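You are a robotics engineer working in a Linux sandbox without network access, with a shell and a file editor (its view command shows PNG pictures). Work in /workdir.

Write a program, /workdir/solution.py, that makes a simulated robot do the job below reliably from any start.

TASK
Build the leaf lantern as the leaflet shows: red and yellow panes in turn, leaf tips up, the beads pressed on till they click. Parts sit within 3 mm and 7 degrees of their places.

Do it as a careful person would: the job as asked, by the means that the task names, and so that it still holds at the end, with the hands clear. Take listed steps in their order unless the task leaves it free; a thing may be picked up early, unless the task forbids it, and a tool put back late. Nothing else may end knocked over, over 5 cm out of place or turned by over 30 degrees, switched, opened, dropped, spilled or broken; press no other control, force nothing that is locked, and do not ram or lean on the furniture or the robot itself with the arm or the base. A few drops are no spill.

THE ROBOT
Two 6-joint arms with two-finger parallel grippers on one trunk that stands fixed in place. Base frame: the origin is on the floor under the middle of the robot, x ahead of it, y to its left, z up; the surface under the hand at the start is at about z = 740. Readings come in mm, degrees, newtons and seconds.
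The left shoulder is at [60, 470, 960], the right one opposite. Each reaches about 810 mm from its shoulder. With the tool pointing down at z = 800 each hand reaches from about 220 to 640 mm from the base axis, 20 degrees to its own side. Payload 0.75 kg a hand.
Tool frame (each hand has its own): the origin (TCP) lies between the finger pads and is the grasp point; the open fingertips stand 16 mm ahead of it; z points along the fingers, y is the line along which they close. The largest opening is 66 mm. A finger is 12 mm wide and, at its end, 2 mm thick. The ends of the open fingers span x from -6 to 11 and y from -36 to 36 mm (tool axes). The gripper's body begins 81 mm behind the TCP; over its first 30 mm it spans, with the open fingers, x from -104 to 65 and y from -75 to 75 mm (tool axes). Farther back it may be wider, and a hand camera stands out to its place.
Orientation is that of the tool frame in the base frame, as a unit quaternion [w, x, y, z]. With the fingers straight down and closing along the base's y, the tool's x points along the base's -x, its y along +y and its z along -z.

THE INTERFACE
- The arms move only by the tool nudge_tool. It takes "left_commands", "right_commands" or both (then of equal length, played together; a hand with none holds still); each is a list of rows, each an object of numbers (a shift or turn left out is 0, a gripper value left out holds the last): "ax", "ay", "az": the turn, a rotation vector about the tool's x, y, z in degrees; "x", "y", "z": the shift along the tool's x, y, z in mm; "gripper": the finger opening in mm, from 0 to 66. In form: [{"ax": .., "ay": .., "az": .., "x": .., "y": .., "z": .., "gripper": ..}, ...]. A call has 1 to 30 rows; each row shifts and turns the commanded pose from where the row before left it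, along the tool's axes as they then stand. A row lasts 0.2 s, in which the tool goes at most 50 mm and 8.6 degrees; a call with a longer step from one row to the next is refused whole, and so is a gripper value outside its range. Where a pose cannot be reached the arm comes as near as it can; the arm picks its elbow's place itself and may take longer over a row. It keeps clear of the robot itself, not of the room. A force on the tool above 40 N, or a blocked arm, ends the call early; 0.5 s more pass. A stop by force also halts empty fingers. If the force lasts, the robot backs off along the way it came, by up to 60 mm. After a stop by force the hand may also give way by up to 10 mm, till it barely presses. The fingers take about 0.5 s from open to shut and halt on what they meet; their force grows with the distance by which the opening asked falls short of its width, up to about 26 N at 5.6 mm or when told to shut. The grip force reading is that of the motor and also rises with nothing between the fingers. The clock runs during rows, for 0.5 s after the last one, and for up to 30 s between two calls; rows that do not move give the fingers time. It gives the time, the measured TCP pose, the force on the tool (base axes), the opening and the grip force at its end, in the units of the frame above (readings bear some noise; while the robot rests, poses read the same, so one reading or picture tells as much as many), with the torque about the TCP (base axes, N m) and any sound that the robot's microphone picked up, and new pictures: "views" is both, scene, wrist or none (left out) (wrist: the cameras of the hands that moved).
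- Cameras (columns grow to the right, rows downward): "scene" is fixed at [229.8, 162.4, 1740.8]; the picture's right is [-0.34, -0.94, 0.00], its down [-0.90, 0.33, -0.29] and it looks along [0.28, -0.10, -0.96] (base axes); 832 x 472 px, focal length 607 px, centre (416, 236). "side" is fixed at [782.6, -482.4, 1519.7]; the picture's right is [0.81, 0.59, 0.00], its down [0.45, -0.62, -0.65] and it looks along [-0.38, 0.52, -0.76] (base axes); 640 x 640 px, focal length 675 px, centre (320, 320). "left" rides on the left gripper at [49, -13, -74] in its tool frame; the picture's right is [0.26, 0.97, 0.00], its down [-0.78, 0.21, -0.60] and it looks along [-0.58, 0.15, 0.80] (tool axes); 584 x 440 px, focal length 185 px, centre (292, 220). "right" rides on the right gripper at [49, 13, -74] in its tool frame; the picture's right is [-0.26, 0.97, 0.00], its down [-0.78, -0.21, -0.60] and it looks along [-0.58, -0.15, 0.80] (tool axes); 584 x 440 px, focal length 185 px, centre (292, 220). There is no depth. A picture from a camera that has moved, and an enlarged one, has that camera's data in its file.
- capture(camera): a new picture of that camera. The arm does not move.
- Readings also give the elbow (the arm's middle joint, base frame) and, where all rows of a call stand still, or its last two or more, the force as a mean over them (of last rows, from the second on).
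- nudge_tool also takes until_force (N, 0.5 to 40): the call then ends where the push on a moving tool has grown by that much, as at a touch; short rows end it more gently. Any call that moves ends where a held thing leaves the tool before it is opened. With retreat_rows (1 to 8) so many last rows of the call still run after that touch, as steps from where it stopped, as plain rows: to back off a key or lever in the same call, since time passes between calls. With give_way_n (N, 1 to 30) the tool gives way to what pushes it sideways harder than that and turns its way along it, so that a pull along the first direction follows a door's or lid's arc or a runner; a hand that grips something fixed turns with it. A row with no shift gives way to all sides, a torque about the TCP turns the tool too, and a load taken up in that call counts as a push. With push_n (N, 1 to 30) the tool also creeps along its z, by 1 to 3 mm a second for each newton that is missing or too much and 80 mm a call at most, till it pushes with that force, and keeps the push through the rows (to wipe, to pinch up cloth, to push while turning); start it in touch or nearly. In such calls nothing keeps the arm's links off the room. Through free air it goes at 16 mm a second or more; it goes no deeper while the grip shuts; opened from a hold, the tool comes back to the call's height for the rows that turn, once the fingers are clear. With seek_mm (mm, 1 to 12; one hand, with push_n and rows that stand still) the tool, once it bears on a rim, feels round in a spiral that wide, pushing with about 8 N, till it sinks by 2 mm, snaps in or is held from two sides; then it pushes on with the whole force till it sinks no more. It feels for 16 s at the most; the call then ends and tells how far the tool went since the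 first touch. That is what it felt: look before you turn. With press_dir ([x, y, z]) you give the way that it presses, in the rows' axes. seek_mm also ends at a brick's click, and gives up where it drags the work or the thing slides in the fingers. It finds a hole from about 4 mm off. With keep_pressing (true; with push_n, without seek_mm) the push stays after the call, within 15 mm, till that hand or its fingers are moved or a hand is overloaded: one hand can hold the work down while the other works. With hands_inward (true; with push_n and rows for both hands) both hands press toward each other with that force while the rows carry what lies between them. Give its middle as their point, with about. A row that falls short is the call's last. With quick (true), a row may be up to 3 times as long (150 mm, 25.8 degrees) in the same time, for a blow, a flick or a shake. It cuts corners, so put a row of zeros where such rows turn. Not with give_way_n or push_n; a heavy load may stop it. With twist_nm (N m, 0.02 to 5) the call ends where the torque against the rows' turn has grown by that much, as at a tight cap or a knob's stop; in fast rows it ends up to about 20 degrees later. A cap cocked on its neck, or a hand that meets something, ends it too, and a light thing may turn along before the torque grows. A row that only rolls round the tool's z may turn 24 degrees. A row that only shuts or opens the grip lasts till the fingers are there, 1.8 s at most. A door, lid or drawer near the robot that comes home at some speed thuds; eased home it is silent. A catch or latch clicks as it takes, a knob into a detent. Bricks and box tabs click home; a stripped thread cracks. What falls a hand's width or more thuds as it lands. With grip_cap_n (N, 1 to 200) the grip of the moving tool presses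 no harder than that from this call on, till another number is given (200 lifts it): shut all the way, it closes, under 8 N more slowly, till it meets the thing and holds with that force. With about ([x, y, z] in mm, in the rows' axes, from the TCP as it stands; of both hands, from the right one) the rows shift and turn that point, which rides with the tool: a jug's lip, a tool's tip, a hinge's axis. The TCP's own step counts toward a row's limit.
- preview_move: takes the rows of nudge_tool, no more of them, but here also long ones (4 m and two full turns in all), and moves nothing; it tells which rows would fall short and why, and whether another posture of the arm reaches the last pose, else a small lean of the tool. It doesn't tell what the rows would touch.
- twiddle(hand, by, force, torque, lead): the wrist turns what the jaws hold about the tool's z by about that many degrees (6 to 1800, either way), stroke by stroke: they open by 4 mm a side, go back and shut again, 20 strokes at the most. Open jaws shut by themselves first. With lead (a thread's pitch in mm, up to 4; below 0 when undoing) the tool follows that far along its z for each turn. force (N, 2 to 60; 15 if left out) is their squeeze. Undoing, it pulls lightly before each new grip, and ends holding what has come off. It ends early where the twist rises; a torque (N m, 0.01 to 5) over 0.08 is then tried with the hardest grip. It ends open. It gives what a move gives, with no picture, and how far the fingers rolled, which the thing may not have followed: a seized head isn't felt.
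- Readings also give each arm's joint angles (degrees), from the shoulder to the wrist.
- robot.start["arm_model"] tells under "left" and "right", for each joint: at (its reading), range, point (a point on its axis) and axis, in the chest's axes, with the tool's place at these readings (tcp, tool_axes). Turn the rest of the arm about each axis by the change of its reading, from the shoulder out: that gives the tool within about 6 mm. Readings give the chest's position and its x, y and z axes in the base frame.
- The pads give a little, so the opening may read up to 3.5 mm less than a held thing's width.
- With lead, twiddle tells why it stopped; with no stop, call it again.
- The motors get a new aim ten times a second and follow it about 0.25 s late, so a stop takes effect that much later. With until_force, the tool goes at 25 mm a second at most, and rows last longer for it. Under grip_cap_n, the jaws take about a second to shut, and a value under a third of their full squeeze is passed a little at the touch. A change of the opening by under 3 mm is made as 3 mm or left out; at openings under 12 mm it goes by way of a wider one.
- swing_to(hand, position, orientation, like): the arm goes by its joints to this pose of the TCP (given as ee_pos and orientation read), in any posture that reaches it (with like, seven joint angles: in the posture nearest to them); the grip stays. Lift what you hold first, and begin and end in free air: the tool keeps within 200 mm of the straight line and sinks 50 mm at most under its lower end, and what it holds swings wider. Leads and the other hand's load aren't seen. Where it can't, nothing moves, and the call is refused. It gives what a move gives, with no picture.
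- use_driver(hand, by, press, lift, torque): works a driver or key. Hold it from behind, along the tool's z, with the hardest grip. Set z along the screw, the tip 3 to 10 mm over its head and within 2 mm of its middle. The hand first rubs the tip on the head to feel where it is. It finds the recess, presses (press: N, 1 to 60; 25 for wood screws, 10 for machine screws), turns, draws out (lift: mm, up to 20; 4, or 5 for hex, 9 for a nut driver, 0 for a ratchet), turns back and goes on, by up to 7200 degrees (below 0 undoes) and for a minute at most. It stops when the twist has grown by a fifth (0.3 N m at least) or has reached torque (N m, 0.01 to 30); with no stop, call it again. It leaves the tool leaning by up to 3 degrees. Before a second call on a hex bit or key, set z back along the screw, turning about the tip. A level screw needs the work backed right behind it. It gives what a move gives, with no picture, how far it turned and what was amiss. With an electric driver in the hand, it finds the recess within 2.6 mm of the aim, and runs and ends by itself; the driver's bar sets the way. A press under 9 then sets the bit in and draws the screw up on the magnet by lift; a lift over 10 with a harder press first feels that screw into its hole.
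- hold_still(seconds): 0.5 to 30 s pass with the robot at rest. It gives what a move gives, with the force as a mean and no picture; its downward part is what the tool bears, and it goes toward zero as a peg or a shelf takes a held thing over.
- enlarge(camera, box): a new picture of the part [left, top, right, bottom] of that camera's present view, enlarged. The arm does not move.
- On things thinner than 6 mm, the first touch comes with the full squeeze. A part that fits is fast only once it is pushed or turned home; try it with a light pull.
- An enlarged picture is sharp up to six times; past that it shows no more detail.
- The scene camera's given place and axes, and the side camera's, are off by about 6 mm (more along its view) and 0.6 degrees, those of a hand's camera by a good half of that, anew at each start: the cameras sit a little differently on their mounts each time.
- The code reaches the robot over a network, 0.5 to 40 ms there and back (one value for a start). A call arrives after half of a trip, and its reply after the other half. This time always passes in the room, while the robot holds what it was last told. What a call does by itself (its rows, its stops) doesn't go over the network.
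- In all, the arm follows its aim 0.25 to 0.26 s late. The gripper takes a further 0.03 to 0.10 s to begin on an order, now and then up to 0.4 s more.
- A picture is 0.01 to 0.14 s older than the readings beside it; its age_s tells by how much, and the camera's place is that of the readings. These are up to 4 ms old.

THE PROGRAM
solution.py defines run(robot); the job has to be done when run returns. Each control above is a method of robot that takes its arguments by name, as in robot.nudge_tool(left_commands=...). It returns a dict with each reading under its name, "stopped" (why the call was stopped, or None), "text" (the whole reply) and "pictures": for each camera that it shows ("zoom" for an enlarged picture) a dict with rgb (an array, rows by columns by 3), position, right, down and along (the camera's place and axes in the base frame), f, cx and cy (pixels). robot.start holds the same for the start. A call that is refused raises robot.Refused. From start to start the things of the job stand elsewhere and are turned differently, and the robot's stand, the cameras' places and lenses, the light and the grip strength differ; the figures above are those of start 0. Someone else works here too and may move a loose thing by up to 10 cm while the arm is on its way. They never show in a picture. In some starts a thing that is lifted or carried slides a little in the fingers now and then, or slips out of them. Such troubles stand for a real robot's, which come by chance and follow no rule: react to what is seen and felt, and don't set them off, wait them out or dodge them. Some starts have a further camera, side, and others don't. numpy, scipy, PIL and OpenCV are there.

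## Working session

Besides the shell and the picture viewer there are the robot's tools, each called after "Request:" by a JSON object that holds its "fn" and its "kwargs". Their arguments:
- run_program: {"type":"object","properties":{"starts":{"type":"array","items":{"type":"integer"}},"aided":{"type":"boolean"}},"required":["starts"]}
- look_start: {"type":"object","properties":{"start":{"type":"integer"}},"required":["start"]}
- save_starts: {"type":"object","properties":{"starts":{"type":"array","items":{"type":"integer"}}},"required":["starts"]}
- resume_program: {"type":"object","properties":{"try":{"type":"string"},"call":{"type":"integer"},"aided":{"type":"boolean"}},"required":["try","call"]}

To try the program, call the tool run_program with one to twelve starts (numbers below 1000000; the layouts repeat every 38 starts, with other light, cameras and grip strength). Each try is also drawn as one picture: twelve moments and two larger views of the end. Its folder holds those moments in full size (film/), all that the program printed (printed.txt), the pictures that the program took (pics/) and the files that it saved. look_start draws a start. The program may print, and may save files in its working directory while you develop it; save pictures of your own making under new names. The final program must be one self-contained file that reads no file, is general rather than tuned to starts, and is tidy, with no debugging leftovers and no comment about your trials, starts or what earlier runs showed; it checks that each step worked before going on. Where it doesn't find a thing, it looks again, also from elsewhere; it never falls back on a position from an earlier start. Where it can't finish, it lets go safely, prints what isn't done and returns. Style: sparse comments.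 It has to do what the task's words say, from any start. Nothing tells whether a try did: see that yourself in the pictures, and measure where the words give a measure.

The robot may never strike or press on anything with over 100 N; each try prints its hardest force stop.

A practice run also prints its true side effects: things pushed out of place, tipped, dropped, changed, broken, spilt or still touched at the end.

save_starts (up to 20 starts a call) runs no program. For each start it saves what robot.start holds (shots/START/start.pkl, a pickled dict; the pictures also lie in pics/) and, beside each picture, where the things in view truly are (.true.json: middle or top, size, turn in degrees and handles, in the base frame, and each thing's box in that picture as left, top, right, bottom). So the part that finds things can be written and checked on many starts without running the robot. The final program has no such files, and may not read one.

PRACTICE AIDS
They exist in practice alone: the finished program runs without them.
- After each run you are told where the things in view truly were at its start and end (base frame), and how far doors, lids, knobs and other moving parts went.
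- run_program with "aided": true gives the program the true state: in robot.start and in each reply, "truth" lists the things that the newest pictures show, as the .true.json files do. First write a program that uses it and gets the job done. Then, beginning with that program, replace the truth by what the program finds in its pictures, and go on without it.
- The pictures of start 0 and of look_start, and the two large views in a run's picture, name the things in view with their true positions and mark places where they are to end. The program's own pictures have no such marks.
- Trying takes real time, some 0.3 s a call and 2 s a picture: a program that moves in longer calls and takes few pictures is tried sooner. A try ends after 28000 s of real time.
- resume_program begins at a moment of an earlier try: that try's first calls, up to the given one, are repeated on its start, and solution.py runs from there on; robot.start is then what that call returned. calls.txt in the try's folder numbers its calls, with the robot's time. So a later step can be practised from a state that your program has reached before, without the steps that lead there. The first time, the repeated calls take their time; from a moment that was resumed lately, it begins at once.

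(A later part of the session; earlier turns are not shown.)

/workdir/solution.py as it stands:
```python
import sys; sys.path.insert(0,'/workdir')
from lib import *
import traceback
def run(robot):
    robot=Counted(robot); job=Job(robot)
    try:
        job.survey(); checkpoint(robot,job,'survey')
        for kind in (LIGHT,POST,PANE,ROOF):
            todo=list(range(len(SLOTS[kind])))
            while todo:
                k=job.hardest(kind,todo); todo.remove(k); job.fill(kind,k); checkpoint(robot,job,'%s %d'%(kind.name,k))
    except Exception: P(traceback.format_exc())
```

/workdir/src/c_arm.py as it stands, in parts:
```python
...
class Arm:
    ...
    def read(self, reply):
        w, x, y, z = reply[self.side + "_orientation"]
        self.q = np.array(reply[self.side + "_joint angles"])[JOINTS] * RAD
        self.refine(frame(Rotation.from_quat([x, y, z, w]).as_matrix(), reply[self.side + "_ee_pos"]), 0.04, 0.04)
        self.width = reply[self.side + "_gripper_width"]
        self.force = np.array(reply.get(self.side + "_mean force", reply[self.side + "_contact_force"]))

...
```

```bash
cd /workdir; ls runs; grep -v -e cand -e '^    #' runs/018_start4/log.txt | tail -90 | cut -c1-220
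```

```text
002_start0
003_start0
004_start1
004_start12
004_start3
004_start9
005_start1
005_start3
006_start1
006_start3
007_start9
008_start9
009_start9
010_start9
011_start9
012_start9
013_start9
014_start9
015_start9
016_start11
016_start15
016_start16
016_start4
016_start7
016_start8
017_start4
018_start4
018_start8
018_start9
  probe [ 3.65  3.77 90.68  0.73 -0.87 -0.23] [ 3.3  4.5 12.2]
  hold pane [ 0.22  0.01 -0.1   0.06 -0.2   0.05] 0.78 0.78 225 [0.25 0.31 0.23 0.19 0.2  0.35]
  lantern [ 0.1  -0.11  0.14 -0.   -0.    0.07] 0.49 547 True
  seen [ 3.62  3.15 90.83  0.92 -1.08 -0.42]
  hold pane [-0.15 -0.02  0.13 -0.06  0.13 -0.03] 0.82 0.82 230 [0.24 0.28 0.22 0.19 0.19 0.32]
  lantern [-0.17  0.03  0.07 -0.   -0.01 -0.05] 0.47 556 True
  hover [ 0.25  0.09 95.4  -0.37  0.03 -0.14] 1.69
  probe [-0.7   1.25 84.15  0.12  0.02  0.16] [ 4.8  8.2 -0.2]
  hold pane [ 0.04  0.01  0.08  0.02 -0.05  0.03] 0.81 0.8 212 [0.25 0.32 0.23 0.2  0.19 0.36]
  lantern [-0.02  0.09  0.07 -0.   -0.01 -0.05] 0.47 500 True
  seen [-0.38  0.56 83.76  0.26 -0.13  0.16]
  home [-0.25  0.51 38.68  0.03 -0.05 -0.16] [-0.5  0.7  0.9] 40
  check [ 0.12 -0.83  0.91  0.24 -0.05 -0.41] 0.81 238
checkpoint 452 pane 3 cpu 43 {'swi': (2, 0.59), 'nud': (274, 1.88), 'cap': (96, 0.62), 'enl': (80, 0.58)}
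pane 0 from [ 449.66 -129.77    0.04] 10.8 [('take', 'right', 3, 62, 0), ('offer', 'right', 3, -53, 0), ('take', 'left', 3, 67, 0), ('fit', 'left', 3, 30, 24)]
  locate pane [ 0.17  0.01  0.02 -0.04  0.19  0.43] 0.59 168 True
  locate pane [-0.15 -0.14  0.01 -0.06  0.05  0.08] 0.61 162 True
  grip right 2.0 0.79 [-0.08  0.63  0.06 -0.18  0.05 -0.23]
  hold pane [-0.31  0.25 -0.04 -0.07 -0.03  0.22] 0.56 0.48 143 [0.22 1.03 0.56 1.18 0.4  0.24]
  hold pane [ 0.14  0.04 -0.15 -0.04  0.2   0.06] 0.53 0.53 141 [0.5  0.42 1.   1.   0.8  0.34]
  locate pane [-0.23  0.22 -1.06 -0.83  0.07 -0.3 ] 0.45 336 False
  locate pane [ 0.24  0.08 -0.49  0.15  0.32  0.48] 0.44 340 False
  grip left 2.0 0.66 [-0.41  0.28  0.66 -0.37 -0.52 -0.15]
  hold pane [-0.17 -0.21  0.03 -0.61 -0.08 -0.26] 0.47 0.45 251 [0.68 0.92 1.08 1.07 0.75 0.17]
  hold pane [-0.1  -0.2  -0.21  0.24 -0.57  0.34] 0.56 0.56 212 [0.89 0.46 1.16 0.5  0.94 0.25]
  lantern [ 0.26  0.02 -0.05  0.   -0.   -0.1 ] 0.39 818 True
  hold pane [ 0.09 -0.03 -0.26 -0.04 -0.13  0.  ] 0.56 0.57 204 [0.93 0.49 1.17 0.59 1.11 0.27]
  lantern [ 0.15  0.09 -0.11  0.    0.   -0.02] 0.43 838 True
  hover [-0.12  1.38 94.32  0.47 -0.22  0.25] 3.08
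  probe [ 1.27 -0.58 87.29 -0.09 -0.25  0.17] [0.5 0.3 6. ]
  hold pane [-0.01 -0.07 -0.21 -0.02 -0.13  0.1 ] 0.6 0.6 191 [0.93 0.5  1.17 0.59 1.12 0.31]
  lantern [ 0.07 -0.01 -0.1   0.    0.   -0.11] 0.43 827 True
  seen [ 0.97 -0.2  87.26 -0.01 -0.39  0.16]
  home [-1.65 -1.66 23.33 -0.15  0.09  0.06] [-1.1 -1.7  3.3] 24
  check [ 0.61  1.17 -5.02 -0.52  0.26  5.11] 0.55 72
checkpoint 506 pane 0 cpu 48 {'swi': (2, 0.59), 'nud': (306, 1.94), 'cap': (107, 0.61), 'enl': (91, 0.57)}
pane 1 from [554.91 -44.72   0.03] 6.6 [('take', 'right', 3, 62, 0), ('fit', 'right', 3, 62, 40)]
  locate pane [ 0.07 -0.36  0.04 -0.73 -0.07  0.26] 0.53 298 True
  locate pane [ 0.01 -0.26  0.14  0.46 -0.1   0.06] 0.53 280 True
  grip right 2.0 0.7 [0.52 0.39 0.02 0.1  0.46 0.1 ]
  hold pane [ 0.1   0.29 -0.19 -0.07  0.06  0.34] 0.57 0.58 230 [0.2  0.99 1.06 1.17 0.22 0.2 ]
  hold pane [-0.26  0.2  -0.27 -0.13 -0.22 -0.13] 0.59 0.61 165 [0.95 0.36 1.06 0.44 1.13 0.26]
  lantern [-0.07 -3.07 -0.04  0.    0.    5.41] 0.32 373 False
  hold pane [ 0.03  0.03 -0.36  0.1  -0.07  0.01] 0.59 0.57 163 [0.93 0.43 1.06 0.54 1.11 0.26]
  lantern [ 0.21 -0.07  0.04  0.   -0.    0.23] 0.32 354 False
  hover [-0.43  0.14 95.09 -0.29  0.45 -0.26] 1.0
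  probe [ 1.1   0.53 90.85  0.12 -0.22 -0.14] [0.  0.7 4.7]
  hold pane [-0.04 -0.   -0.35  0.02 -0.02 -0.01] 0.56 0.59 164 [0.93 0.45 1.05 0.55 1.12 0.27]
  lantern [-0.19 -0.23  0.    0.   -0.    0.17] 0.32 348 False
  seen [ 1.25  0.42 91.03  0.19 -0.37 -0.33]
  hold pane [ 0.03  0.01 -0.39 -0.02 -0.12  0.01] 0.6 0.59 164 [0.92 0.44 1.05 0.54 1.1  0.27]
  lantern [-0.2  -0.13  0.03  0.   -0.    0.05] 0.32 350 False
  hover [-0.09  0.18 94.67  0.1   0.11 -0.03] 0.52
  probe [ 1.31  1.49 91.47  0.5  -0.23 -0.14] [-0.6  0.4  4.9]
  hold pane [-0.17  0.12 -0.21  0.03 -0.15 -0.08] 0.59 0.59 161 [0.93 0.45 1.06 0.56 1.13 0.29]
  lantern [-0.12 -0.03  0.01  0.   -0.    0.36] 0.33 343 True
  seen [ 1.46  1.43 91.14  0.55 -0.41 -0.52]
  hold pane [ 0.02  0.   -0.36  0.02 -0.11  0.01] 0.61 0.6 164 [0.92 0.45 1.05 0.56 1.11 0.26]
  lantern [-0.33 -0.07  0.02  0.   -0.   -0.05] 0.35 334 True
  hover [-0.9  -1.05 93.45 -0.24  0.14 -0.18] 3.41
  probe [ 0.7   0.52 91.5  -0.07 -0.38  0.38] [-1.3 -3.2  5.7]
  hold pane [ 0.01  0.02 -0.36 -0.01 -0.   -0.07] 0.61 0.61 165 [0.91 0.45 1.05 0.56 1.1  0.26]
  lantern [-0.59  0.12  0.01 -0.   -0.    0.17] 0.32 344 True
  seen [ 0.85  0.18 91.25 -0.03 -0.45  0.18]
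  hold pane [-0.06  0.04 -0.21 -0.02 -0.16  0.01] 0.59 0.6 161 [0.91 0.45 1.06 0.57 1.11 0.28]
  lantern [-0.6  -0.03  0.08  0.   -0.   -0.1 ] 0.32 323 True
  hover [ 0.37 -0.64 96.15 -0.05  0.29  0.09] 0.73
  probe [ 2.64  1.13 91.54  0.16 -0.7   0.23] [1.5 2.  9.4]
  hold pane [ 0.01  0.02 -0.3   0.01  0.05 -0.03] 0.59 0.6 158 [0.91 0.46 1.06 0.57 1.12 0.29]
  lantern [-0.11  0.18  0.02  0.   -0.   -0.04] 0.28 283 True
  seen [ 2.25  1.41 91.37  0.19 -0.81  0.07]
  hold pane [-0.31  0.38  0.18  0.02 -0.4  -0.26] 0.58 0.58 160 [0.92 0.45 1.06 0.59 1.12 0.27]
  lantern [ 0.21 -0.03  0.03 -0.    0.    0.15] 0.15 127 False
Traceback (most recent call last):
  File "solution.py", line 11, in run
    k=job.hardest(kind,todo); todo.remove(k); job.fill(kind,k); checkpoint(robot,job,'%s %d'%(kind.name,k))
                                              ~~~~~~~~^^^^^^^^
  File "/workdir/src/i_job.py", line 301, in fill
    getattr(self, verb)(thing, *details[:4 if verb == "fit" else 3])
    ~~~~~~~~~~~~~~~~~~~^^^^^^^^^^^^^^^^^^^^^^^^^^^^^^^^^^^^^^^^^^^^^
  File "/workdir/src/i_job.py", line 259, in fit
    measure()
    ~~~~~~~^^
  File "/workdir/src/i_job.py", line 251, in measure
    self.feel_lantern(views)
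    ~~~~~~~~~~~~~~~~~^^^^^^^
  File "/workdir/src/i_job.py", line 181, in feel_lantern
    raise Lost(self.base, "is not where it was")
lib.Lost: the base is not where it was
```

```bash
cd /workdir; for s in 4 8 9; do echo == $s; grep -e '^p' -e '^tea' -e '^roof' -e hover -e 'seen' -e home -e 'check ' -e '!!' -e MAT runs/018_start$s/log.txt | awk '{ if ($1=="hover"||$1=="seen"||$1=="home"||$1=="check") print; else print substr($0,1,170)}' | awk '/^pane/{p=1} p' | cut -c1-170 | head -60; done; ls runs/018_start4/show | tail -32 | grep jpg
```

```text
== 4
pane 4 from [ 449.39 -214.72    0.04] 4.7 [('take', 'right', 3, 42, 0), ('fit', 'right', 3, 42, 32)]
  hover [ 0.36 -0.08 95.03 -0.11  0.15  0.14] 0.82
  seen [-1.16 -0.79 82.68 -0.04  0.23 -0.17]
  home [-0.46 -1.14 26.65 -0.22  0.37 -0.55] [-1.4 -0.7  0.5] 32
  check [ 0.04  0.02 10.13  0.75  0.37 -0.41] 0.28 88
pane 5 from [ 554.42 -214.81    0.05] 10.9 [('take', 'right', 3, 62, 0), ('offer', 'right', 3, -53, 0), ('take', 'left', 3, 67, 0), ('fit', 'left', 3, 30, 24)]
  hover [ 0.3   0.08 95.69 -0.12 -0.01  0.12] 0.68
  seen [ 1.52 -7.07 87.16 -4.89 -0.17  0.11]
  home [-0.81  1.94 19.44  0.34  0.15  0.07] [-1.3  0.9  1.5] 24
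  check [-0.68 -0.07 14.22  0.09 -0.06 -0.84] 0.54 135
pane 3 from [ 555.02 -129.76    0.02] 4.9 [('take', 'right', 54.0, 28, 0), ('fit', 'right', 54.0, 30, 40)]
  hover [-0.26  0.33 95.41  0.04  0.2   0.09] 0.94
  seen [ 1.23  2.   90.97  0.74 -0.91  0.21]
  hover [ 1.13 -0.41 95.3  -0.12 -0.39 -0.24] 2.67
  seen [ 3.62  3.15 90.83  0.92 -1.08 -0.42]
  hover [ 0.25  0.09 95.4  -0.37  0.03 -0.14] 1.69
  seen [-0.38  0.56 83.76  0.26 -0.13  0.16]
  home [-0.25  0.51 38.68  0.03 -0.05 -0.16] [-0.5  0.7  0.9] 40
  check [ 0.12 -0.83  0.91  0.24 -0.05 -0.41] 0.81 238
pane 0 from [ 449.66 -129.77    0.04] 10.8 [('take', 'right', 3, 62, 0), ('offer', 'right', 3, -53, 0), ('take', 'left', 3, 67, 0), ('fit', 'left', 3, 30, 24)]
  hover [-0.12  1.38 94.32  0.47 -0.22  0.25] 3.08
  seen [ 0.97 -0.2  87.26 -0.01 -0.39  0.16]
  home [-1.65 -1.66 23.33 -0.15  0.09  0.06] [-1.1 -1.7  3.3] 24
  check [ 0.61  1.17 -5.02 -0.52  0.26  5.11] 0.55 72
pane 1 from [554.91 -44.72   0.03] 6.6 [('take', 'right', 3, 62, 0), ('fit', 'right', 3, 62, 40)]
  hover [-0.43  0.14 95.09 -0.29  0.45 -0.26] 1.0
  seen [ 1.25  0.42 91.03  0.19 -0.37 -0.33]
  hover [-0.09  0.18 94.67  0.1   0.11 -0.03] 0.52
  seen [ 1.46  1.43 91.14  0.55 -0.41 -0.52]
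  hover [-0.9  -1.05 93.45 -0.24  0.14 -0.18] 3.41
  seen [ 0.85  0.18 91.25 -0.03 -0.45  0.18]
  hover [ 0.37 -0.64 96.15 -0.05  0.29  0.09] 0.73
  seen [ 2.25  1.41 91.37  0.19 -0.81  0.07]
== 8
pane 5 from [ 605.35 -314.86    0.02] 18.1 [('take', 'right', 3, 0, 0), ('offer', 'right', 3, 0, 0), ('take', 'left', 3, 65, 0), ('offer', 'left', 3, -40, 0), ('take', 'r
  hover [-0.    0.28 95.52  0.1   0.33  0.09] 0.63
  seen [ 0.23 -0.38 82.18  0.06  0.5  -0.02]
  home [-0.09 -0.7  47.25  0.    0.09 -0.13] [1.1 1.3 1.2] 48
  check [ 1.26  0.1   2.33  0.12 -0.07  0.78] 0.82 155
pane 1 from [ 605.11 -229.84    0.03] 4.6 [('take', 'right', 3, 42, 0), ('fit', 'right', 3, 42, 32)]
  hover [-0.09  0.37 94.63 -0.24 -0.11  0.1 ] 0.84
  seen [-0.56 -0.74 82.89 -0.24  0.13 -0.05]
  home [-0.69  0.43 29.04 -0.07  0.1  -0.04] [-2.1 -2.8  0.7] 32
  check [ 0.14 -0.19 10.2   0.79  0.39 -0.75] 0.3 94
pane 3 from [ 605.26 -144.72    0.03] 5.0 [('take', 'right', 54.0, 28, 0), ('fit', 'right', 54.0, 30, 40)]
  hover [-0.08  0.23 94.28  0.12  0.34 -0.1 ] 0.85
  seen [-0.44 -1.24 82.42 -0.06  0.34  0.01]
  home [-0.53 -0.27 37.15 -0.03  0.24 -0.03] [1.7 0.6 1.2] 40
  check [-0.18 -0.62  1.25 -0.64  0.4   0.46] 0.8 238
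pane 0 from [ 499.84 -144.63    0.03] 7.8 [('take', 'right', 54.0, 50, 0), ('fit', 'right', 54.0, 52, 40)]
  hover [ 0.06 -0.35 94.76  0.04  0.05 -0.04] 0.79
  seen [-0.22 -1.07 82.96 -0.07  0.13 -0.17]
  home [-0.68 -0.92 38.92  0.   -0.08 -0.07] [0.9 2.  1.2] 40
  check [-0.41 -0.23  1.08 -0.84  0.58 -0.13] 0.83 213
pane 2 from [ 500.07 -229.64    0.02] 3.4 [('take', 'right', 3, 30, 0), ('fit', 'right', 3, 30, 24)]
  hover [ 0.44  0.16 97.15  0.23 -0.43  0.07] 1.54
  seen [ 0.45 -0.11 82.61 -0.07  0.11 -0.41]
  home [-1.39 -0.74 21.91 -0.19  0.32  0.16] [0.6 0.6 1.5] 24
  check [-0.02  0.06  6.7   0.03  1.13 -0.65] 0.38 98
pane 4 from [ 500.29 -314.91    0.03] 3.1 [('take', 'right', 3, 30, 0), ('fit', 'right', 3, 30, 24)]
  hover [ 0.32  0.19 94.03  0.24 -0.37  0.06] 1.06
  seen [-0.71  0.74 85.34  0.15  0.18 -0.06]
  home [-0.94 -0.74 23.36 -0.12  0.13 -0.02] [0.9 0.3 1.9] 24
  check [ 0.03  0.04  3.86  0.03 -0.01 -0.19] 0.51 96
roof 0 from [385.36 236.31   0.  ] 2.0 [('take', 'left', 26, 30, 0), ('fit', 'left', 26, 30, 0)]
  hover [ 0.35  0.4  15.3   0.51 -0.46  0.12] 1.18
  seen [ 0.23 -0.01  7.72 -0.11 -0.05  0.05]
  home [-0.62  0.83 -2.93 -0.02  0.05 -0.05] [ 1.3 -1.5  1.8] 0
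  check [-0.72  1.27 -2.32 -0.22 -0.42 -0.06] 0.82 234
== 9
pane 5 from [ 504.59 -264.63    0.05] 4.9 [('take', 'right', 3, 42, 0), ('fit', 'right', 3, 42, 32)]
  hover [ 0.65 -0.26 97.14 -0.26  0.23  0.16] 1.56
  seen [-0.36 -0.91 79.77 -0.98  0.47  0.64]
  home [ 0.07  0.09 31.95 -0.04  0.1   0.02] [ 1.1 -0.3  0.9] 32
  check [  0.3   -0.06 -16.11  -0.03  -0.46  -0.07] 0.46 26
pane 4 from [400.02 -94.66   0.02] 3.1 [('take', 'right', 3, 30, 0), ('fit', 'right', 3, 30, 24)]
  hover [ 0.27  0.1  95.22 -0.08  0.17  0.01] 0.64
  seen [-0.11 -0.02 86.08 -0.14 -0.02 -0.06]
  home [ 0.67 -0.55 25.52  0.09 -0.07  0.26] [0.7 1.1 2.3] 24
  check [ 0.08 -0.1   4.85 -0.26 -0.14 -0.24] 0.41 96
pane 3 from [ 504.78 -179.67    0.03] 3.9 [('take', 'right', 54.0, 13, 0), ('fit', 'right', 54.0, 15, 40)]
  hover [-0.22 -1.61 94.45 -0.28  0.42  0.01] 3.61
  seen [ 1.21 -0.2  83.85 -0.13  0.02  0.1 ]
  home [-0.43 -0.12 40.06 -0.06  0.19  0.11] [0.3 1.1 1.6] 40
  check [-0.48  0.39  0.93 -0.34  0.2  -0.03] 0.76 214
pane 0 from [ 399.75 -264.72    0.03] 6.2 [('take', 'right', 54.0, 44, 0), ('fit', 'right', 54.0, 42, 40)]
  hover [-0.03 -0.14 94.42  0.07  0.15  0.23] 0.73
  seen [ 0.36 -1.   83.22 -0.24  0.21 -0.27]
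  home [-0.45 -0.85 38.93 -0.22  0.25  0.02] [0.3 0.7 1.7] 40
  check [-0.61 -1.27  0.9  -0.82  0.54  0.07] 0.84 220
pane 1 from [504.7  -94.66   0.04] 3.7 [('take', 'right', 3, 30, 0), ('fit', 'right', 3, 30, 24)]
  hover [-1.07 -2.23 91.68 -1.05  0.64 -0.09] 5.5
  seen [-0.85  0.09 85.86 -0.17  0.69 -0.19]
  home [-0.47 -0.24 23.84  0.11  0.11  0.2 ] [1.4 0.9 2.3] 24
  check [ 0.11 -0.06  5.76 -0.34 -0.22 -0.28] 0.61 96
pane 2 from [ 399.92 -179.55    0.03] 2.4 [('take', 'right', 3, 15, 0), ('fit', 'right', 3, 15, 8)]
  hover [-0.46  0.31 96.33  0.18  0.54 -0.  ] 1.24
  seen [ 1.08 -1.16 87.73 -0.43  0.25 -0.3 ]
  home [-0.   -1.6   7.67 -0.34  0.19  0.06] [1.3 0.2 0.5] 8
  check [-0.35  0.11  1.78 -0.02  0.04  0.12] 0.5 124
roof 0 from [315.13 270.3    0.  ] 0.5 [('take', 'left', 26, 0, 0), ('fit', 'left', 26, 0, 0)]
  hover [ 0.2  -0.04 15.53  0.2   0.25  0.1 ] 0.48
  seen [-0.15  0.11  4.14 -0.1  -0.08 -0.27]
  home [ 0.47  0.03 -1.66 -0.19 -0.2   0.25] [ 1.9 -2.9 10. ] 0
  check [-0.09 -0.05 -1.48 -0.05 -0.09  0.7 ] 0.86 186
137_lantern_pane.jpg
138_hold_pane.jpg
139_lantern_pane.jpg
140_hold_pane.jpg
141_lantern_pane.jpg
142_hold_pane.jpg
143_lantern_pane.jpg
144_hold_pane.jpg
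145_lantern_pane.jpg
146_hold_pane.jpg
147_lantern_pane.jpg
148_hold_pane.jpg
149_lantern_pane.jpg
150_hold_pane.jpg
151_lantern_pane.jpg
152_hold_pane.jpg
```

```bash
cd /workdir; grep -n -B1 -A30 '^pane 0' runs/018_start4/log.txt | grep -e '#' -e hover -e seen -e check | tr '\n' ' '; ls runs/018_start4/show/ | grep jpg | sed -n 108,130p | tr '\n' ' '; cat mont.py
```

```text
335-checkpoint 452 pane 3 cpu 43 {'swi': (2, 0.59), 'nud': (274, 1.88), 'cap': (96, 0.62), 'enl': (80, 0.58)} 338-    #117 340-    #118 343-    #119 345-    #120 347-    #121 349-    #122 352-    #123 354-    #124 356-    #125 358-    #126 360-    #127 361-  hover [-0.12  1.38 94.32  0.47 -0.22  0.25] 3.08 364-    #128 366-    #129 108_hold_pane.jpg 109_lantern_pane.jpg 110_hold_pane.jpg 111_lantern_pane.jpg 112_hold_pane.jpg 113_lantern_pane.jpg 114_hold_pane.jpg 115_lantern_pane.jpg 116_check_pane.jpg 117_locate_pane.jpg 118_locate_pane.jpg 119_hold_pane.jpg 120_hold_pane.jpg 121_locate_pane.jpg 122_locate_pane.jpg 123_hold_pane.jpg 124_hold_pane.jpg 125_lantern_pane.jpg 126_hold_pane.jpg 127_lantern_pane.jpg 128_hold_pane.jpg 129_lantern_pane.jpg 130_check_pane.jpg import sys
from PIL import Image
def mont(files,out,cols=3,w=584,h=440):
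    im=Image.new('RGB',(w*cols,h*((len(files)+cols-1)//cols)))
    for i,f in enumerate(files):
        a=(Image.open(f) if isinstance(f,str) else Image.fromarray(f)).convert('RGB'); s=min(w/a.width,h/a.height)
        im.paste(a.resize((int(a.width*s),int(a.height*s)),Image.LANCZOS),((i%cols)*w,(i//cols)*h))
    im.save(out)
if __name__=='__main__':
    mont(sys.argv[2:],'pics/m.png',int(sys.argv[1]))
```

```bash
cd /workdir; d=runs/018_start4/show; python3 mont.py 3 $d/125*.jpg $d/127*.jpg $d/129*.jpg $d/130*.jpg $d/13[5-6]_lan*.jpg $d/145*.jpg
```

```text
(no output)
```

View /workdir/pics/m.png

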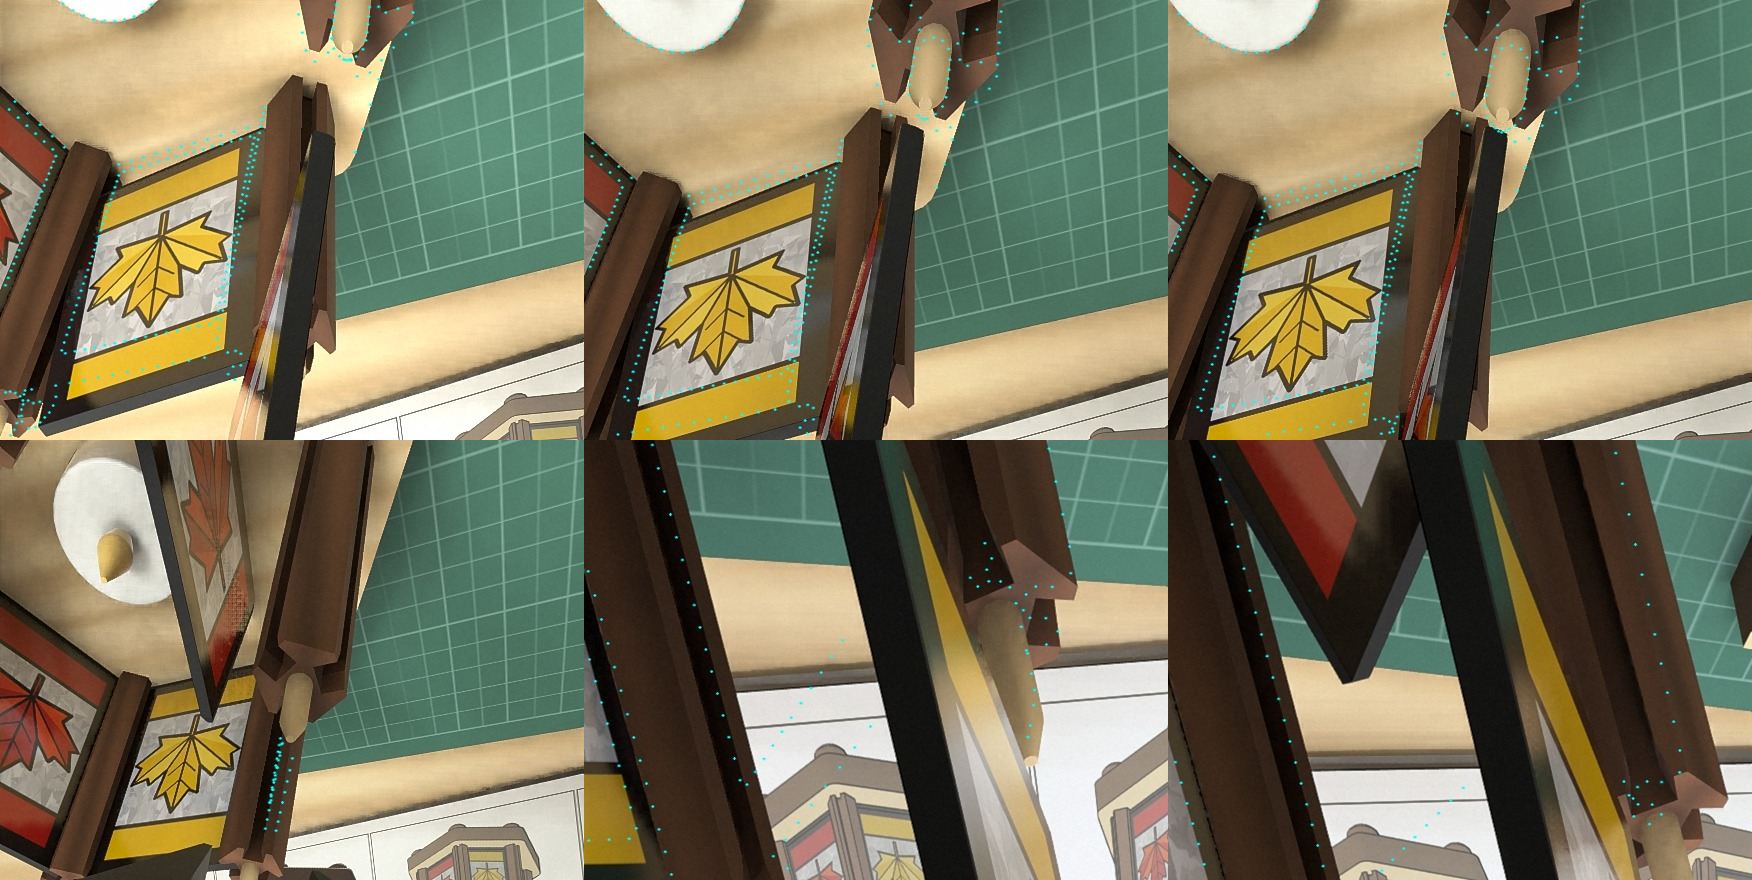

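```bash
cd /workdir; cat > t8.py <<'E'
from lib import *
M=[m for s in (4,8,9) for m in [None]+pickle.load(open('runs/018_start%d/moves.pkl'%s,'rb'))]
rows=[]
prev={}
for m in M:
    if m is None: prev={}; continue
    side,free,n,pause,q0,c0,anchor,way,run,c1,q1,load,J,call=m
    rows.append(dict(side=side,free=free,n=n,pause=pause,q0=q0,c0=c0,anchor=anchor,way=way,run=run,c1=c1,q1=q1,load=load,J=J,call=call,prev=prev.get(side)))
    prev[side]=rows[-1]
print(len(rows))
for j in range(6):
    print('joint',j)
    for name,sel in (('settle',lambda r:r['n']==1),('short',lambda r:1<r['n']<9 and r['free']),('long',lambda r:r['n']>=9 and r['free'])):
        for lo,hi in ((0,0.04),(0.04,0.15),(0.15,0.4),(0.4,1.5),(1.5,999)):
            out=[]
            for same in (1,-1):
                e=[(r['q1'][j]-r['anchor'][j])/RAD*(r['way'][j] or 1) for r in rows if sel(r) and lo<=r['run'][j]/RAD<hi and r['prev'] is not None and (lo==0 and same==1 or lo>0 and r['way'][j]*r['prev']['way'][j]*same>0)]
                out.append('n%4d mean %6.3f sd %5.3f mad %5.3f'%(len(e),np.mean(e),np.std(e),1.48*np.median(np.abs(e-np.median(e)))) if len(e)>4 else ' '*38)
            if any(o.strip() for o in out): print('  %6s %4.2f'%(name,lo),' | '.join(out))
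E
python3 t8.py
```

```text
920
joint 0
  settle 0.00 n 402 mean -0.006 sd 0.031 mad 0.022 |                                       
  settle 0.04 n  16 mean -0.018 sd 0.061 mad 0.074 | n  18 mean -0.038 sd 0.065 mad 0.076
  settle 0.15 n   8 mean -0.113 sd 0.066 mad 0.077 | n   6 mean -0.070 sd 0.111 mad 0.087
   short 0.00 n  55 mean -0.005 sd 0.051 mad 0.037 |                                       
   short 0.04 n   9 mean -0.028 sd 0.072 mad 0.065 | n   6 mean  0.003 sd 0.065 mad 0.079
   short 0.15 n   8 mean -0.022 sd 0.106 mad 0.148 | n   8 mean -0.018 sd 0.038 mad 0.057
   short 0.40 n  27 mean -0.024 sd 0.077 mad 0.046 | n  13 mean  0.030 sd 0.086 mad 0.093
   short 1.50 n  16 mean  0.036 sd 0.073 mad 0.082 | n  11 mean  0.015 sd 0.064 mad 0.056
    long 1.50 n  21 mean -0.025 sd 0.176 mad 0.155 | n  46 mean  0.029 sd 0.153 mad 0.115
joint 1
  settle 0.00 n 241 mean -0.012 sd 0.111 mad 0.035 |                                       
  settle 0.04 n  22 mean  0.069 sd 0.143 mad 0.143 | n  19 mean  0.004 sd 0.191 mad 0.089
  settle 0.15 n  41 mean  0.023 sd 0.203 mad 0.201 | n  22 mean -0.044 sd 0.218 mad 0.213
  settle 0.40 n  53 mean -0.087 sd 0.273 mad 0.225 | n  12 mean -0.286 sd 0.410 mad 0.202
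   short 0.40 n  37 mean -0.064 sd 0.187 mad 0.153 | n  10 mean -0.140 sd 0.329 mad 0.299
   short 1.50 n  66 mean -0.024 sd 0.173 mad 0.160 | n  49 mean -0.052 sd 0.184 mad 0.202
    long 1.50 n  29 mean  0.004 sd 0.214 mad 0.227 | n  91 mean  0.082 sd 0.320 mad 0.199
joint 2
  settle 0.00 n 206 mean -0.013 sd 0.250 mad 0.105 |                                       
  settle 0.04 n  16 mean  0.077 sd 0.250 mad 0.231 | n   5 mean  0.293 sd 0.238 mad 0.156
  settle 0.15 n  44 mean  0.050 sd 0.264 mad 0.251 | n  14 mean -0.060 sd 0.211 mad 0.211
  settle 0.40 n  86 mean -0.179 sd 0.516 mad 0.440 | n  25 mean  0.054 sd 0.551 mad 0.508
  settle 1.50 n  14 mean -0.787 sd 0.980 mad 0.557 | n   6 mean -0.456 sd 0.889 mad 0.825
   short 0.04 n   5 mean  0.039 sd 0.354 mad 0.219 |                                       
   short 0.15 n   9 mean  0.046 sd 0.406 mad 0.023 | n   6 mean  0.177 sd 0.273 mad 0.226
   short 0.40 n  44 mean -0.047 sd 0.271 mad 0.287 | n  13 mean  0.191 sd 0.312 mad 0.312
   short 1.50 n  56 mean -0.051 sd 0.382 mad 0.362 | n  46 mean -0.075 sd 0.431 mad 0.365
    long 0.40                                        | n   7 mean  0.221 sd 0.220 mad 0.256
    long 1.50 n  34 mean  0.005 sd 0.744 mad 0.308 | n  82 mean -0.029 sd 0.338 mad 0.358
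joint 3
  settle 0.00 n 118 mean  0.024 sd 0.102 mad 0.073 |                                       
  settle 0.04 n  53 mean -0.013 sd 0.101 mad 0.108 | n  43 mean  0.056 sd 0.163 mad 0.160
  settle 0.15 n  79 mean -0.054 sd 0.200 mad 0.208 | n  72 mean  0.031 sd 0.192 mad 0.182
  settle 0.40 n  36 mean -0.206 sd 0.283 mad 0.346 | n  25 mean -0.102 sd 0.273 mad 0.228
   short 0.00 n  34 mean  0.021 sd 0.090 mad 0.056 |                                       
   short 0.04 n  17 mean  0.004 sd 0.125 mad 0.138 | n  17 mean  0.039 sd 0.125 mad 0.139
   short 0.15 n  18 mean -0.067 sd 0.178 mad 0.152 | n  16 mean  0.066 sd 0.140 mad 0.178
   short 0.40 n  41 mean -0.122 sd 0.219 mad 0.249 | n  13 mean -0.046 sd 0.203 mad 0.214
   short 1.50 n  14 mean -0.023 sd 0.330 mad 0.228 | n  12 mean -0.111 sd 0.104 mad 0.091
    long 0.15                                        | n   6 mean  0.092 sd 0.035 mad 0.029
    long 1.50 n  41 mean -0.057 sd 0.213 mad 0.238 | n  40 mean -0.044 sd 0.274 mad 0.194
joint 4
  settle 0.00 n  98 mean  0.034 sd 0.218 mad 0.135 |                                       
  settle 0.04 n  23 mean  0.119 sd 0.250 mad 0.286 | n  12 mean  0.115 sd 0.248 mad 0.305
  settle 0.15 n  70 mean -0.084 sd 0.228 mad 0.180 | n  54 mean  0.106 sd 0.299 mad 0.306
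  settle 0.40 n 136 mean -0.076 sd 0.415 mad 0.389 | n  23 mean -0.137 sd 0.367 mad 0.287
  settle 1.50 n   9 mean -0.332 sd 0.285 mad 0.234 |                                       
   short 0.40 n  26 mean  0.053 sd 0.322 mad 0.360 | n   6 mean  0.015 sd 0.254 mad 0.361
   short 1.50 n  89 mean -0.095 sd 0.291 mad 0.265 | n  59 mean  0.056 sd 0.340 mad 0.263
    long 1.50 n  36 mean  0.110 sd 0.363 mad 0.306 | n  87 mean -0.006 sd 0.296 mad 0.245
joint 5
  settle 0.00 n 156 mean -0.011 sd 0.123 mad 0.059 |                                       
  settle 0.04 n  49 mean -0.010 sd 0.139 mad 0.107 | n  25 mean  0.035 sd 0.183 mad 0.184
  settle 0.15 n  80 mean -0.045 sd 0.206 mad 0.219 | n  59 mean -0.032 sd 0.200 mad 0.227
  settle 0.40 n  35 mean  0.024 sd 0.270 mad 0.208 | n  21 mean -0.082 sd 0.325 mad 0.284
   short 0.00 n  27 mean -0.042 sd 0.103 mad 0.087 |                                       
   short 0.04 n  10 mean  0.094 sd 0.139 mad 0.200 | n  10 mean  0.033 sd 0.170 mad 0.056
   short 0.15 n  18 mean -0.040 sd 0.186 mad 0.196 | n  10 mean  0.104 sd 0.286 mad 0.261
   short 0.40 n  50 mean -0.038 sd 0.266 mad 0.290 | n  18 mean -0.009 sd 0.201 mad 0.151
   short 1.50 n  25 mean -0.000 sd 0.256 mad 0.248 | n  11 mean -0.126 sd 0.224 mad 0.266
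    long 1.50 n  57 mean -0.037 sd 0.260 mad 0.213 | n  49 mean  0.023 sd 0.333 mad 0.298
```

```bash
cd /workdir; cat > t9.py <<'E'
exec(open('t8.py').read().split("print(len(rows))")[0])
def cart(r,dq): 
    d=r['J']@dq; return d/DEG
for name,sel in (('settle',lambda r:r['n']==1),('short',lambda r:1<r['n']<9 and r['free']),('long',lambda r:r['n']>=9 and r['free']),('nonfree',lambda r:not r['free'])):
    for lo,hi in ((0,40),(40,70),(70,180)):
        E=np.array([cart(r,r['q1']-r['anchor']) for r in rows if sel(r) and lo<=r['q1'][2]/RAD<hi])
        if len(E)>3: print(name,lo,len(E),'mean',E.mean(0),'mad',1.48*np.median(np.abs(E-np.median(E,0)),0))
# sequence print
for r in rows[300:345]:
    print(r['call'],r['side'][0],int(r['free']),r['n'],r['pause'],'q3 %3.0f'%(r['q1'][2]/RAD),'want',(r['anchor']-r['q0'])/RAD,'dc',(r['c1']-r['c0'])/RAD,'dq',(r['q1']-r['q0'])/RAD)
E
python3 t9.py | sed 's/  */ /g'
```

```text
settle 0 87 mean [ 0.02 0.01 0.92 0.02 -0.01 -0.01] mad [0.55 0.54 3.41 0.2 0.22 0.12]
settle 40 283 mean [-0.06 0.02 -0.04 -0.02 0.01 -0. ] mad [0.67 0.61 1.26 0.18 0.2 0.13]
settle 70 92 mean [-0.19 0.07 -0.19 0.01 0.03 0.01] mad [0.65 0.6 1.01 0.17 0.16 0.12]
short 0 11 mean [0.07 0.16 1.11 0.01 0.01 0. ] mad [0.64 0.32 2.98 0.09 0.18 0.25]
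short 40 94 mean [-0.04 -0.05 -0.27 -0.02 0.03 -0. ] mad [0.72 0.86 1.63 0.22 0.26 0.15]
short 70 98 mean [-0.33 0.11 -0.49 0.01 0.07 0. ] mad [0.7 0.66 1.21 0.12 0.2 0.2 ]
long 0 11 mean [ 0.44 0.5 0.18 0.06 -0.07 0.01] mad [0.33 0.56 1.45 0.22 0.15 0.23]
long 40 45 mean [-0.21 -0.03 -0.8 0.01 0.09 0.01] mad [0.99 0.89 1.09 0.15 0.22 0.18]
long 70 80 mean [-0.17 0.05 -0.98 -0.04 0.03 0.01] mad [0.9 1.12 1.67 0.24 0.3 0.18]
nonfree 0 13 mean [ 0.41 0.01 2.06 -0.16 -0.13 -0.04] mad [0.91 0.46 2.2 0.07 0.25 0.14]
nonfree 40 72 mean [ 0.16 -0.1 0.64 -0.08 -0.03 -0. ] mad [0.65 0.68 1.46 0.21 0.19 0.13]
nonfree 70 38 mean [-0.27 -0.1 -0.04 -0.03 0.08 0. ] mad [0.53 0.47 1.23 0.15 0.23 0.15]
42 l 1 4 0 q3 59 want [-0.19 4.59 -4.31 0. -0.65 -0.64] dc [-0.29 4.65 -5.54 0.21 -0.06 -0.76] dq [-0.21 4.34 -3.84 0.11 -1.06 -1.03]
45 l 1 4 0 q3 54 want [ 0. 4.5 -5.48 -0.35 1.16 0.69] dc [ 0.1 4.27 -5.06 -0.32 1.18 0.61] dq [-0.02 4.51 -5.66 -0.38 1.58 0.72]
47 l 0 3 1 q3 54 want [ 0. -1.56 0.06 0. 1.48 0. ] dc [ 0.01 -3.68 0.78 0.04 1.51 -0.07] dq [ 0.02 -1.34 0.54 0.06 1.34 0.09]
50 l 1 2 0 q3 54 want [ 0. -1.2 0. 0. 1.24 0. ] dc [ 0.05 -0.98 0.05 0.11 1.08 0.11] dq [-0.03 -0.66 0.03 -0.04 1.34 0.01]
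51 l 1 9 1 q3 45 want [-14.63 1.12 -9.24 0.14 7.23 0.43] dc [-14.76 3.79 -8.77 0.24 6.98 0.55] dq [-14.63 1.22 -9.27 0.21 7.36 0.48]
52 l 1 2 1 q3 45 want [ 0. 0.86 0.46 -0.04 -1.53 -0.05] dc [ 0.1 0.95 0.44 -0.26 -1.42 -0.23] dq [ 0.01 0.95 0.34 0. -1.26 0. ]
55 l 1 1 1 q3 45 want [ 0. 0.51 0. -0.42 -0.47 0. ] dc [ 0. 0.65 -0.7 -0.3 -0.15 0.2 ] dq [-0.02 0.53 0.09 -0.1 -0.46 -0.1 ]
56 l 1 1 0 q3 46 want [ 0. -0.11 0.35 -0.25 -0.54 0.06] dc [-0.02 -2.53 0.9 0.05 -0.54 0.08] dq [ 0.06 -0.02 0.33 -0.5 -0.36 0.25]
59 l 1 1 1 q3 45 want [ 0. 0. 0. 0. -0.28 0. ] dc [ 0.06 1.26 -0.4 0.06 -0.12 0.13] dq [-0. 0.07 -0.54 -0.05 0.02 -0.05]
60 l 1 1 1 q3 46 want [ 0. 0. 0.52 0.07 -0.35 0. ] dc [-0. 0.07 0.44 0.17 -0.07 -0.05] dq [ 0. -0.11 0.94 0. -0.85 0. ]
61 l 0 3 0 q3 45 want [-0.05 0.64 -0.04 0.23 -0.51 -0.08] dc [-0.14 1.75 -0.53 0.16 -0.97 -0.19] dq [-0.03 0.89 -0.73 0.22 0.06 -0.09]
64 l 0 1 0 q3 45 want [ 0. 0. 0.42 0. -0.51 -0.1 ] dc [ 0.14 -0.98 0.55 -0.11 0.08 -0.06] dq [-0.03 -0.01 0.08 -0.04 -0.07 -0.06]
66 l 1 6 1 q3 57 want [ 0. -9.61 11.19 0. -1.57 0. ] dc [ 0.02 -10.73 11.53 -0.03 -1.65 0.07] dq [ 0.02 -9.65 11.58 0.14 -1.85 0.03]
69 l 1 23 1 q3 40 want [ -42.17 10.54 -16.56 46.41 59.3 -115.88] dc [ -42.25 12.89 -16.27 46.48 59.11 -115.97] dq [ -42.24 10.66 -16.73 46.4 59.39 -115.66]
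72 l 1 4 0 q3 44 want [ 1.84 -0.31 3.7 0.17 -3.14 -1.97] dc [ 1.94 -2.69 3.89 0.42 -3.08 -1.85] dq [ 1.78 -0.18 3.35 0.01 -3.12 -1.84]
73 l 1 1 1 q3 44 want [0. 0. 0.18 0.42 0.18 0. ] dc [-0.15 1.28 -0.14 0.27 0.56 0.24] dq [ 0.01 -0.1 0.64 0.21 -0.15 -0.23]
76 l 1 4 0 q3 50 want [ 1.44 -1.28 4.73 0.29 -4.07 -1.41] dc [ 1.52 -2.73 5.46 0.19 -4.66 -1.78] dq [ 1.51 -1.4 4.89 0.03 -4.25 -1.62]
78 l 0 4 1 q3 49 want [ 0. -1.86 -0.26 0.13 1.45 1.56] dc [-0.03 -1.98 -0.85 0.02 1.64 1.48] dq [ 0.01 -1.92 -0.55 0.03 1.13 1.48]
81 l 1 2 0 q3 48 want [ 0. -0.98 -0.4 0.11 0.95 1.02] dc [ 0. -1.11 -0.57 0.04 0.7 0.99] dq [ 0.03 -0.54 -1.06 0.02 1.02 1.36]
82 l 1 23 1 q3 32 want [ 33.55 6.38 -15.75 -21.96 -58.41 83.46] dc [ 33.68 9.06 -16.37 -22.06 -58.78 83.57] dq [ 33.44 6.84 -16.72 -21.99 -57.79 83.65]
83 l 1 1 1 q3 34 want [ 0.13 -0.13 1.46 0.48 -1.37 -0.76] dc [ 0.03 -2.25 1.24 0.45 -0.79 -0.58] dq [ 0.11 -0.6 2.54 1.06 -1.94 -1.26]
86 l 1 1 1 q3 34 want [ 0. 0.53 0. 0.41 -0.68 -0.57] dc [-0.11 2.5 0.75 0.97 -1.19 -0.99] dq [ 0. 0.3 -0.13 0.42 -0.68 -0.62]
87 l 1 1 1 q3 34 want [ 0. 0. 0.65 0.24 -0.37 -0.28] dc [ 0. -1.44 0.81 0.25 -0.37 -0.33] dq [ 0.01 0.02 -0.03 0.02 0.16 0.08]
88 l 1 1 1 q3 34 want [ 0. 0. 0.62 0.14 -0.5 -0.28] dc [ 0.01 0.02 0.01 -0.08 0. 0.06] dq [0. 0. 0. 0. 0. 0.]
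89 l 1 1 1 q3 34 want [ 0. 0. 0.62 0.14 -0.5 -0.28] dc [ 0. 0. 0.06 0. -0.03 -0.01] dq [ 0.01 -0.03 0.07 0. -0.03 -0. ]
90 l 1 1 1 q3 34 want [ 0. 0. 0.61 0.13 -0.52 -0.28] dc [ 0.01 -0.03 0.11 -0.01 -0.07 -0.02] dq [ 0.01 -0.01 0.03 -0.03 -0.05 -0.1 ]
91 l 1 1 1 q3 34 want [ 0. 0. 0.59 0.13 -0.49 -0.17] dc [ 0.01 -0.01 0.07 -0.03 -0.04 0. ] dq [ 0. 0.01 0. 0. -0. -0. ]
92 l 1 2 0 q3 35 want [ 0. 0.06 0.7 0.36 -0.64 -0.43] dc [ 0. 1.32 0.16 0.23 -0.19 -0.27] dq [-0. -0.06 1.22 0.62 -0.81 -0.76]
95 l 1 1 1 q3 35 want [ 0. 0. 0. -0.19 -0.26 0. ] dc [ 0.03 -1.27 -0. -0.24 -0.4 -0.11] dq [-0.01 0.14 -0.12 -0.4 -0.09 -0.25]
96 l 1 1 1 q3 35 want [ 0. -0.13 0. 0.2 0. 0.19] dc [-0.01 -1.25 -0.12 0.29 0.4 0.06] dq [ 0.03 -0.02 0.03 -0.1 0.08 0.64]
97 l 1 1 1 q3 35 want [ 0. 0. -0.25 0. 0. 0. ] dc [ 0.03 1.37 -0.61 -0.44 0.08 0.32] dq [-0.01 0.05 -0.23 -0.01 0.11 0.02]
98 l 1 1 1 q3 35 want [ 0. 0. -0.14 0. 0. 0. ] dc [-0.01 0.05 -0.12 -0.01 0.11 0.02] dq [ 0.01 -0.02 -0.03 -0.01 -0.01 0.01]
99 l 0 4 0 q3 36 want [-0.05 0.69 0.74 1.42 -1.35 -1.7 ] dc [-0.14 1.93 1.64 1.56 -1.6 -1.79] dq [-0.05 0.09 1.39 1.49 -1.84 -1.99]
102 l 0 2 0 q3 36 want [-0.05 0.82 -0.12 0.39 -0.36 -0.31] dc [-0.02 0.19 -0.1 0.55 -0.9 -0.64] dq [-0.09 0.5 -0.13 0.73 -0.57 -0.74]
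104 l 1 6 1 q3 56 want [ -1.22 -12.85 19.92 7.91 -5.34 -9.49] dc [ -1.31 -13.88 20.29 8.13 -5.53 -9.6 ] dq [ -1.12 -12.81 20.1 7.6 -5.53 -9.22]
107 l 1 16 1 q3 82 want [-31.71 -14.78 25.52 12.5 16.75 -36.91] dc [-31.61 -12.31 25.73 12.19 16.67 -36.54] dq [-31.85 -14.77 25.68 12.71 16.54 -37.49]
110 l 1 4 0 q3 79 want [ 1.55 3.45 -2.62 0.59 -1.61 0.36] dc [ 1.62 3.36 -3.14 0.81 -1.72 0.06] dq [ 1.54 3.56 -2.82 0.09 -1.42 0.55]
113 l 1 4 0 q3 78 want [ 1.22 2.67 -1.76 0.99 -1.99 0.34] dc [ 1.22 2.68 -1.88 0.53 -1.79 0.58] dq [ 1.21 2.68 -1.62 1.11 -2.17 -0.05]
115 l 0 4 1 q3 77 want [ 0. -1.99 -0.5 -2.11 1.63 2.84] dc [-0.1 -4.08 -0.58 -2.28 1.87 2.66] dq [ 0.01 -1.92 -0.32 -2.05 1.61 2.89]
118 l 1 2 0 q3 77 want [ 0. -1.12 -0.43 -1.22 1.05 1.67] dc [ 0.01 -1.05 -0.25 -1.14 1.1 1.75] dq [-0.02 -1.07 -0.08 -1.11 0.86 1.29]
119 l 1 19 1 q3 43 want [ 26.26 15.9 -34.59 -26.02 2.8 44.87] dc [ 26.35 18.06 -34.3 -25.59 2.11 44.29] dq [ 26.22 15.56 -33.98 -25.9 2.44 44.87]
120 l 1 1 1 q3 43 want [ 0.05 0.66 -0.08 0.19 -0.43 -0.43] dc [ 0.02 0.39 0.46 0.3 -0.78 -0.44] dq [ 0.04 0.4 0.03 0.32 -0.78 -0.5 ]
123 l 1 1 1 q3 45 want [ 0. 0. 1.63 0.38 -1.51 -0.46] dc [-0.11 -1.59 2.72 0.57 -1.91 -0.5 ] dq [-0.02 -0.09 1.95 0.58 -1.69 -0.93]
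124 l 1 1 0 q3 45 want [ 0.05 0.26 -0.41 -0.24 0.1 0.43] dc [ 0.13 1.45 -0.94 -0.35 0.38 0.18] dq [-0. 0.13 -0.01 0.01 -0.07 -0.11]
127 l 1 1 1 q3 46 want [ 0. 0.1 0. 0. -0.37 0.38] dc [-0.12 0.01 0.72 0.37 -0.91 0.02] dq [-0.04 -0.03 0.44 0.37 -0.81 -0.11]
```

```bash
cd /workdir; for d in runs/00[2-9]* runs/01[0-5]*; do echo $d $(ls $d | tr '\n' ' ' | cut -c1-150) $(wc -l < $d/calls.txt); done 2>&1 | cut -c1-200; sed -n 1,12p runs/018_start4/calls.txt | cut -c1-200
```

```text
runs/002_start0 calls.txt film film.png pics printed.txt solution.py 12
runs/003_start0 calls.txt film film.png pics printed.txt solution.py 82
runs/004_start1 calls.txt film film.png log.pkl pics printed.txt solution.py 180
runs/004_start12 calls.txt film film.png log.pkl pics printed.txt solution.py 180
runs/004_start3 calls.txt film film.png log.pkl pics printed.txt solution.py 180
runs/004_start9 calls.txt film film.png log.pkl pics printed.txt solution.py 180
runs/005_start1 calls.txt film film.png pics printed.txt solution.py 57
runs/005_start3 calls.txt film film.png pics printed.txt solution.py 57
runs/006_start1 calls.txt film film.png log.pkl pics printed.txt solution.py 229
runs/006_start3 calls.txt film film.png log.pkl pics printed.txt solution.py 229
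runs/007_start9 calls.txt film film.png log.txt pics printed.txt solution.py 138
runs/008_start9 calls.txt film film.png log.txt pics printed.txt solution.py 34
runs/009_start9 calls.txt ck_0026.pkl film film.png log.txt pics printed.txt solution.py views.pkl 66
runs/010_start9 calls.txt ck_0048.pkl film film.png log.txt pics printed.txt solution.py views.pkl 52
runs/011_start9 calls.txt ck_0077.pkl ck_0094.pkl film film.png log.txt pics printed.txt solution.py views.pkl 94
runs/012_start9 calls.txt ck_0055.pkl ck_0072.pkl film film.png log.txt pics printed.txt solution.py views.pkl 73
runs/013_start9 calls.txt ck_0113.pkl ck_0137.pkl ck_0145.pkl film film.png log.txt pics printed.txt solution.py views.pkl 145
runs/014_start9 calls.txt ck_0264.pkl ck_0269.pkl film film.png log.pkl log.txt pics printed.txt solution.py views.pkl 269
runs/015_start9 calls.txt film film.png log.pkl log.txt pics printed.txt solution.py 187
1 0.8 s swing_to
2 1.6 s swing_to
3 4.0 s nudge_tool
4 5.7 s nudge_tool
5 5.7 s capture
6 9.6 s nudge_tool
7 9.7 s capture
8 15.9 s nudge_tool
9 16.0 s capture
10 19.8 s nudge_tool
11 19.9 s capture
12 22.7 s nudge_tool
```

```bash
cd /workdir; cat runs/015_start9/solution.py | cut -c1-200; head -c 5000 runs/015_start9/log.txt | sed 's/  */ /g'
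```

```text
import sys; sys.path.insert(0,'/workdir')
from lib import *
def run(robot):
    D=Dev(robot,'/workdir/runs/009_start9/ck_0026.pkl'); L,R=D.L,D.R
    log=[]
    try:
        D.go(L,pointing([420,120,170],-40,35))
        for mode,opt in (('plain+rest',dict(rest=3)),('give',dict(give_way_n=30)),('until',dict(until_force=30)),('quick',dict(quick=True)),('swing',None)):
            c0=L.q+L.lead; q0=L.q.copy()
            for j,span in ((0,0.5),(4,0.7)):
                for s in np.r_[np.linspace(0,1,5)[1:],np.linspace(1,-1,9)[1:],np.linspace(-1,0,5)[1:]]:
                    c=c0.copy(); c[j]+=s*span*RAD; t0=L.reply['t']
                    try:
                        if opt is None:
                            T=L.chain.fk(c); x,y,z,w=Rotation.from_matrix(T[:3,:3]).as_quat()
                            L.read(D.robot.swing_to(hand='left',position=T[:3,3].tolist(),orientation=[w,x,y,z])); L.lead=c-L.q
                        else: L.send([c],free=False,**opt)
                    except robot.Refused as e: P(mode,e); break
                    log.append((mode,j,c/RAD,L.q/RAD,L.reply['t']-t0))
            P(mode,odd(L),L.reply['stopped'])
    finally: pickle.dump(log,open('log.pkl','wb'))
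plain+rest [] None
give [] None
until [] None
quick [] None
swing [] None
```

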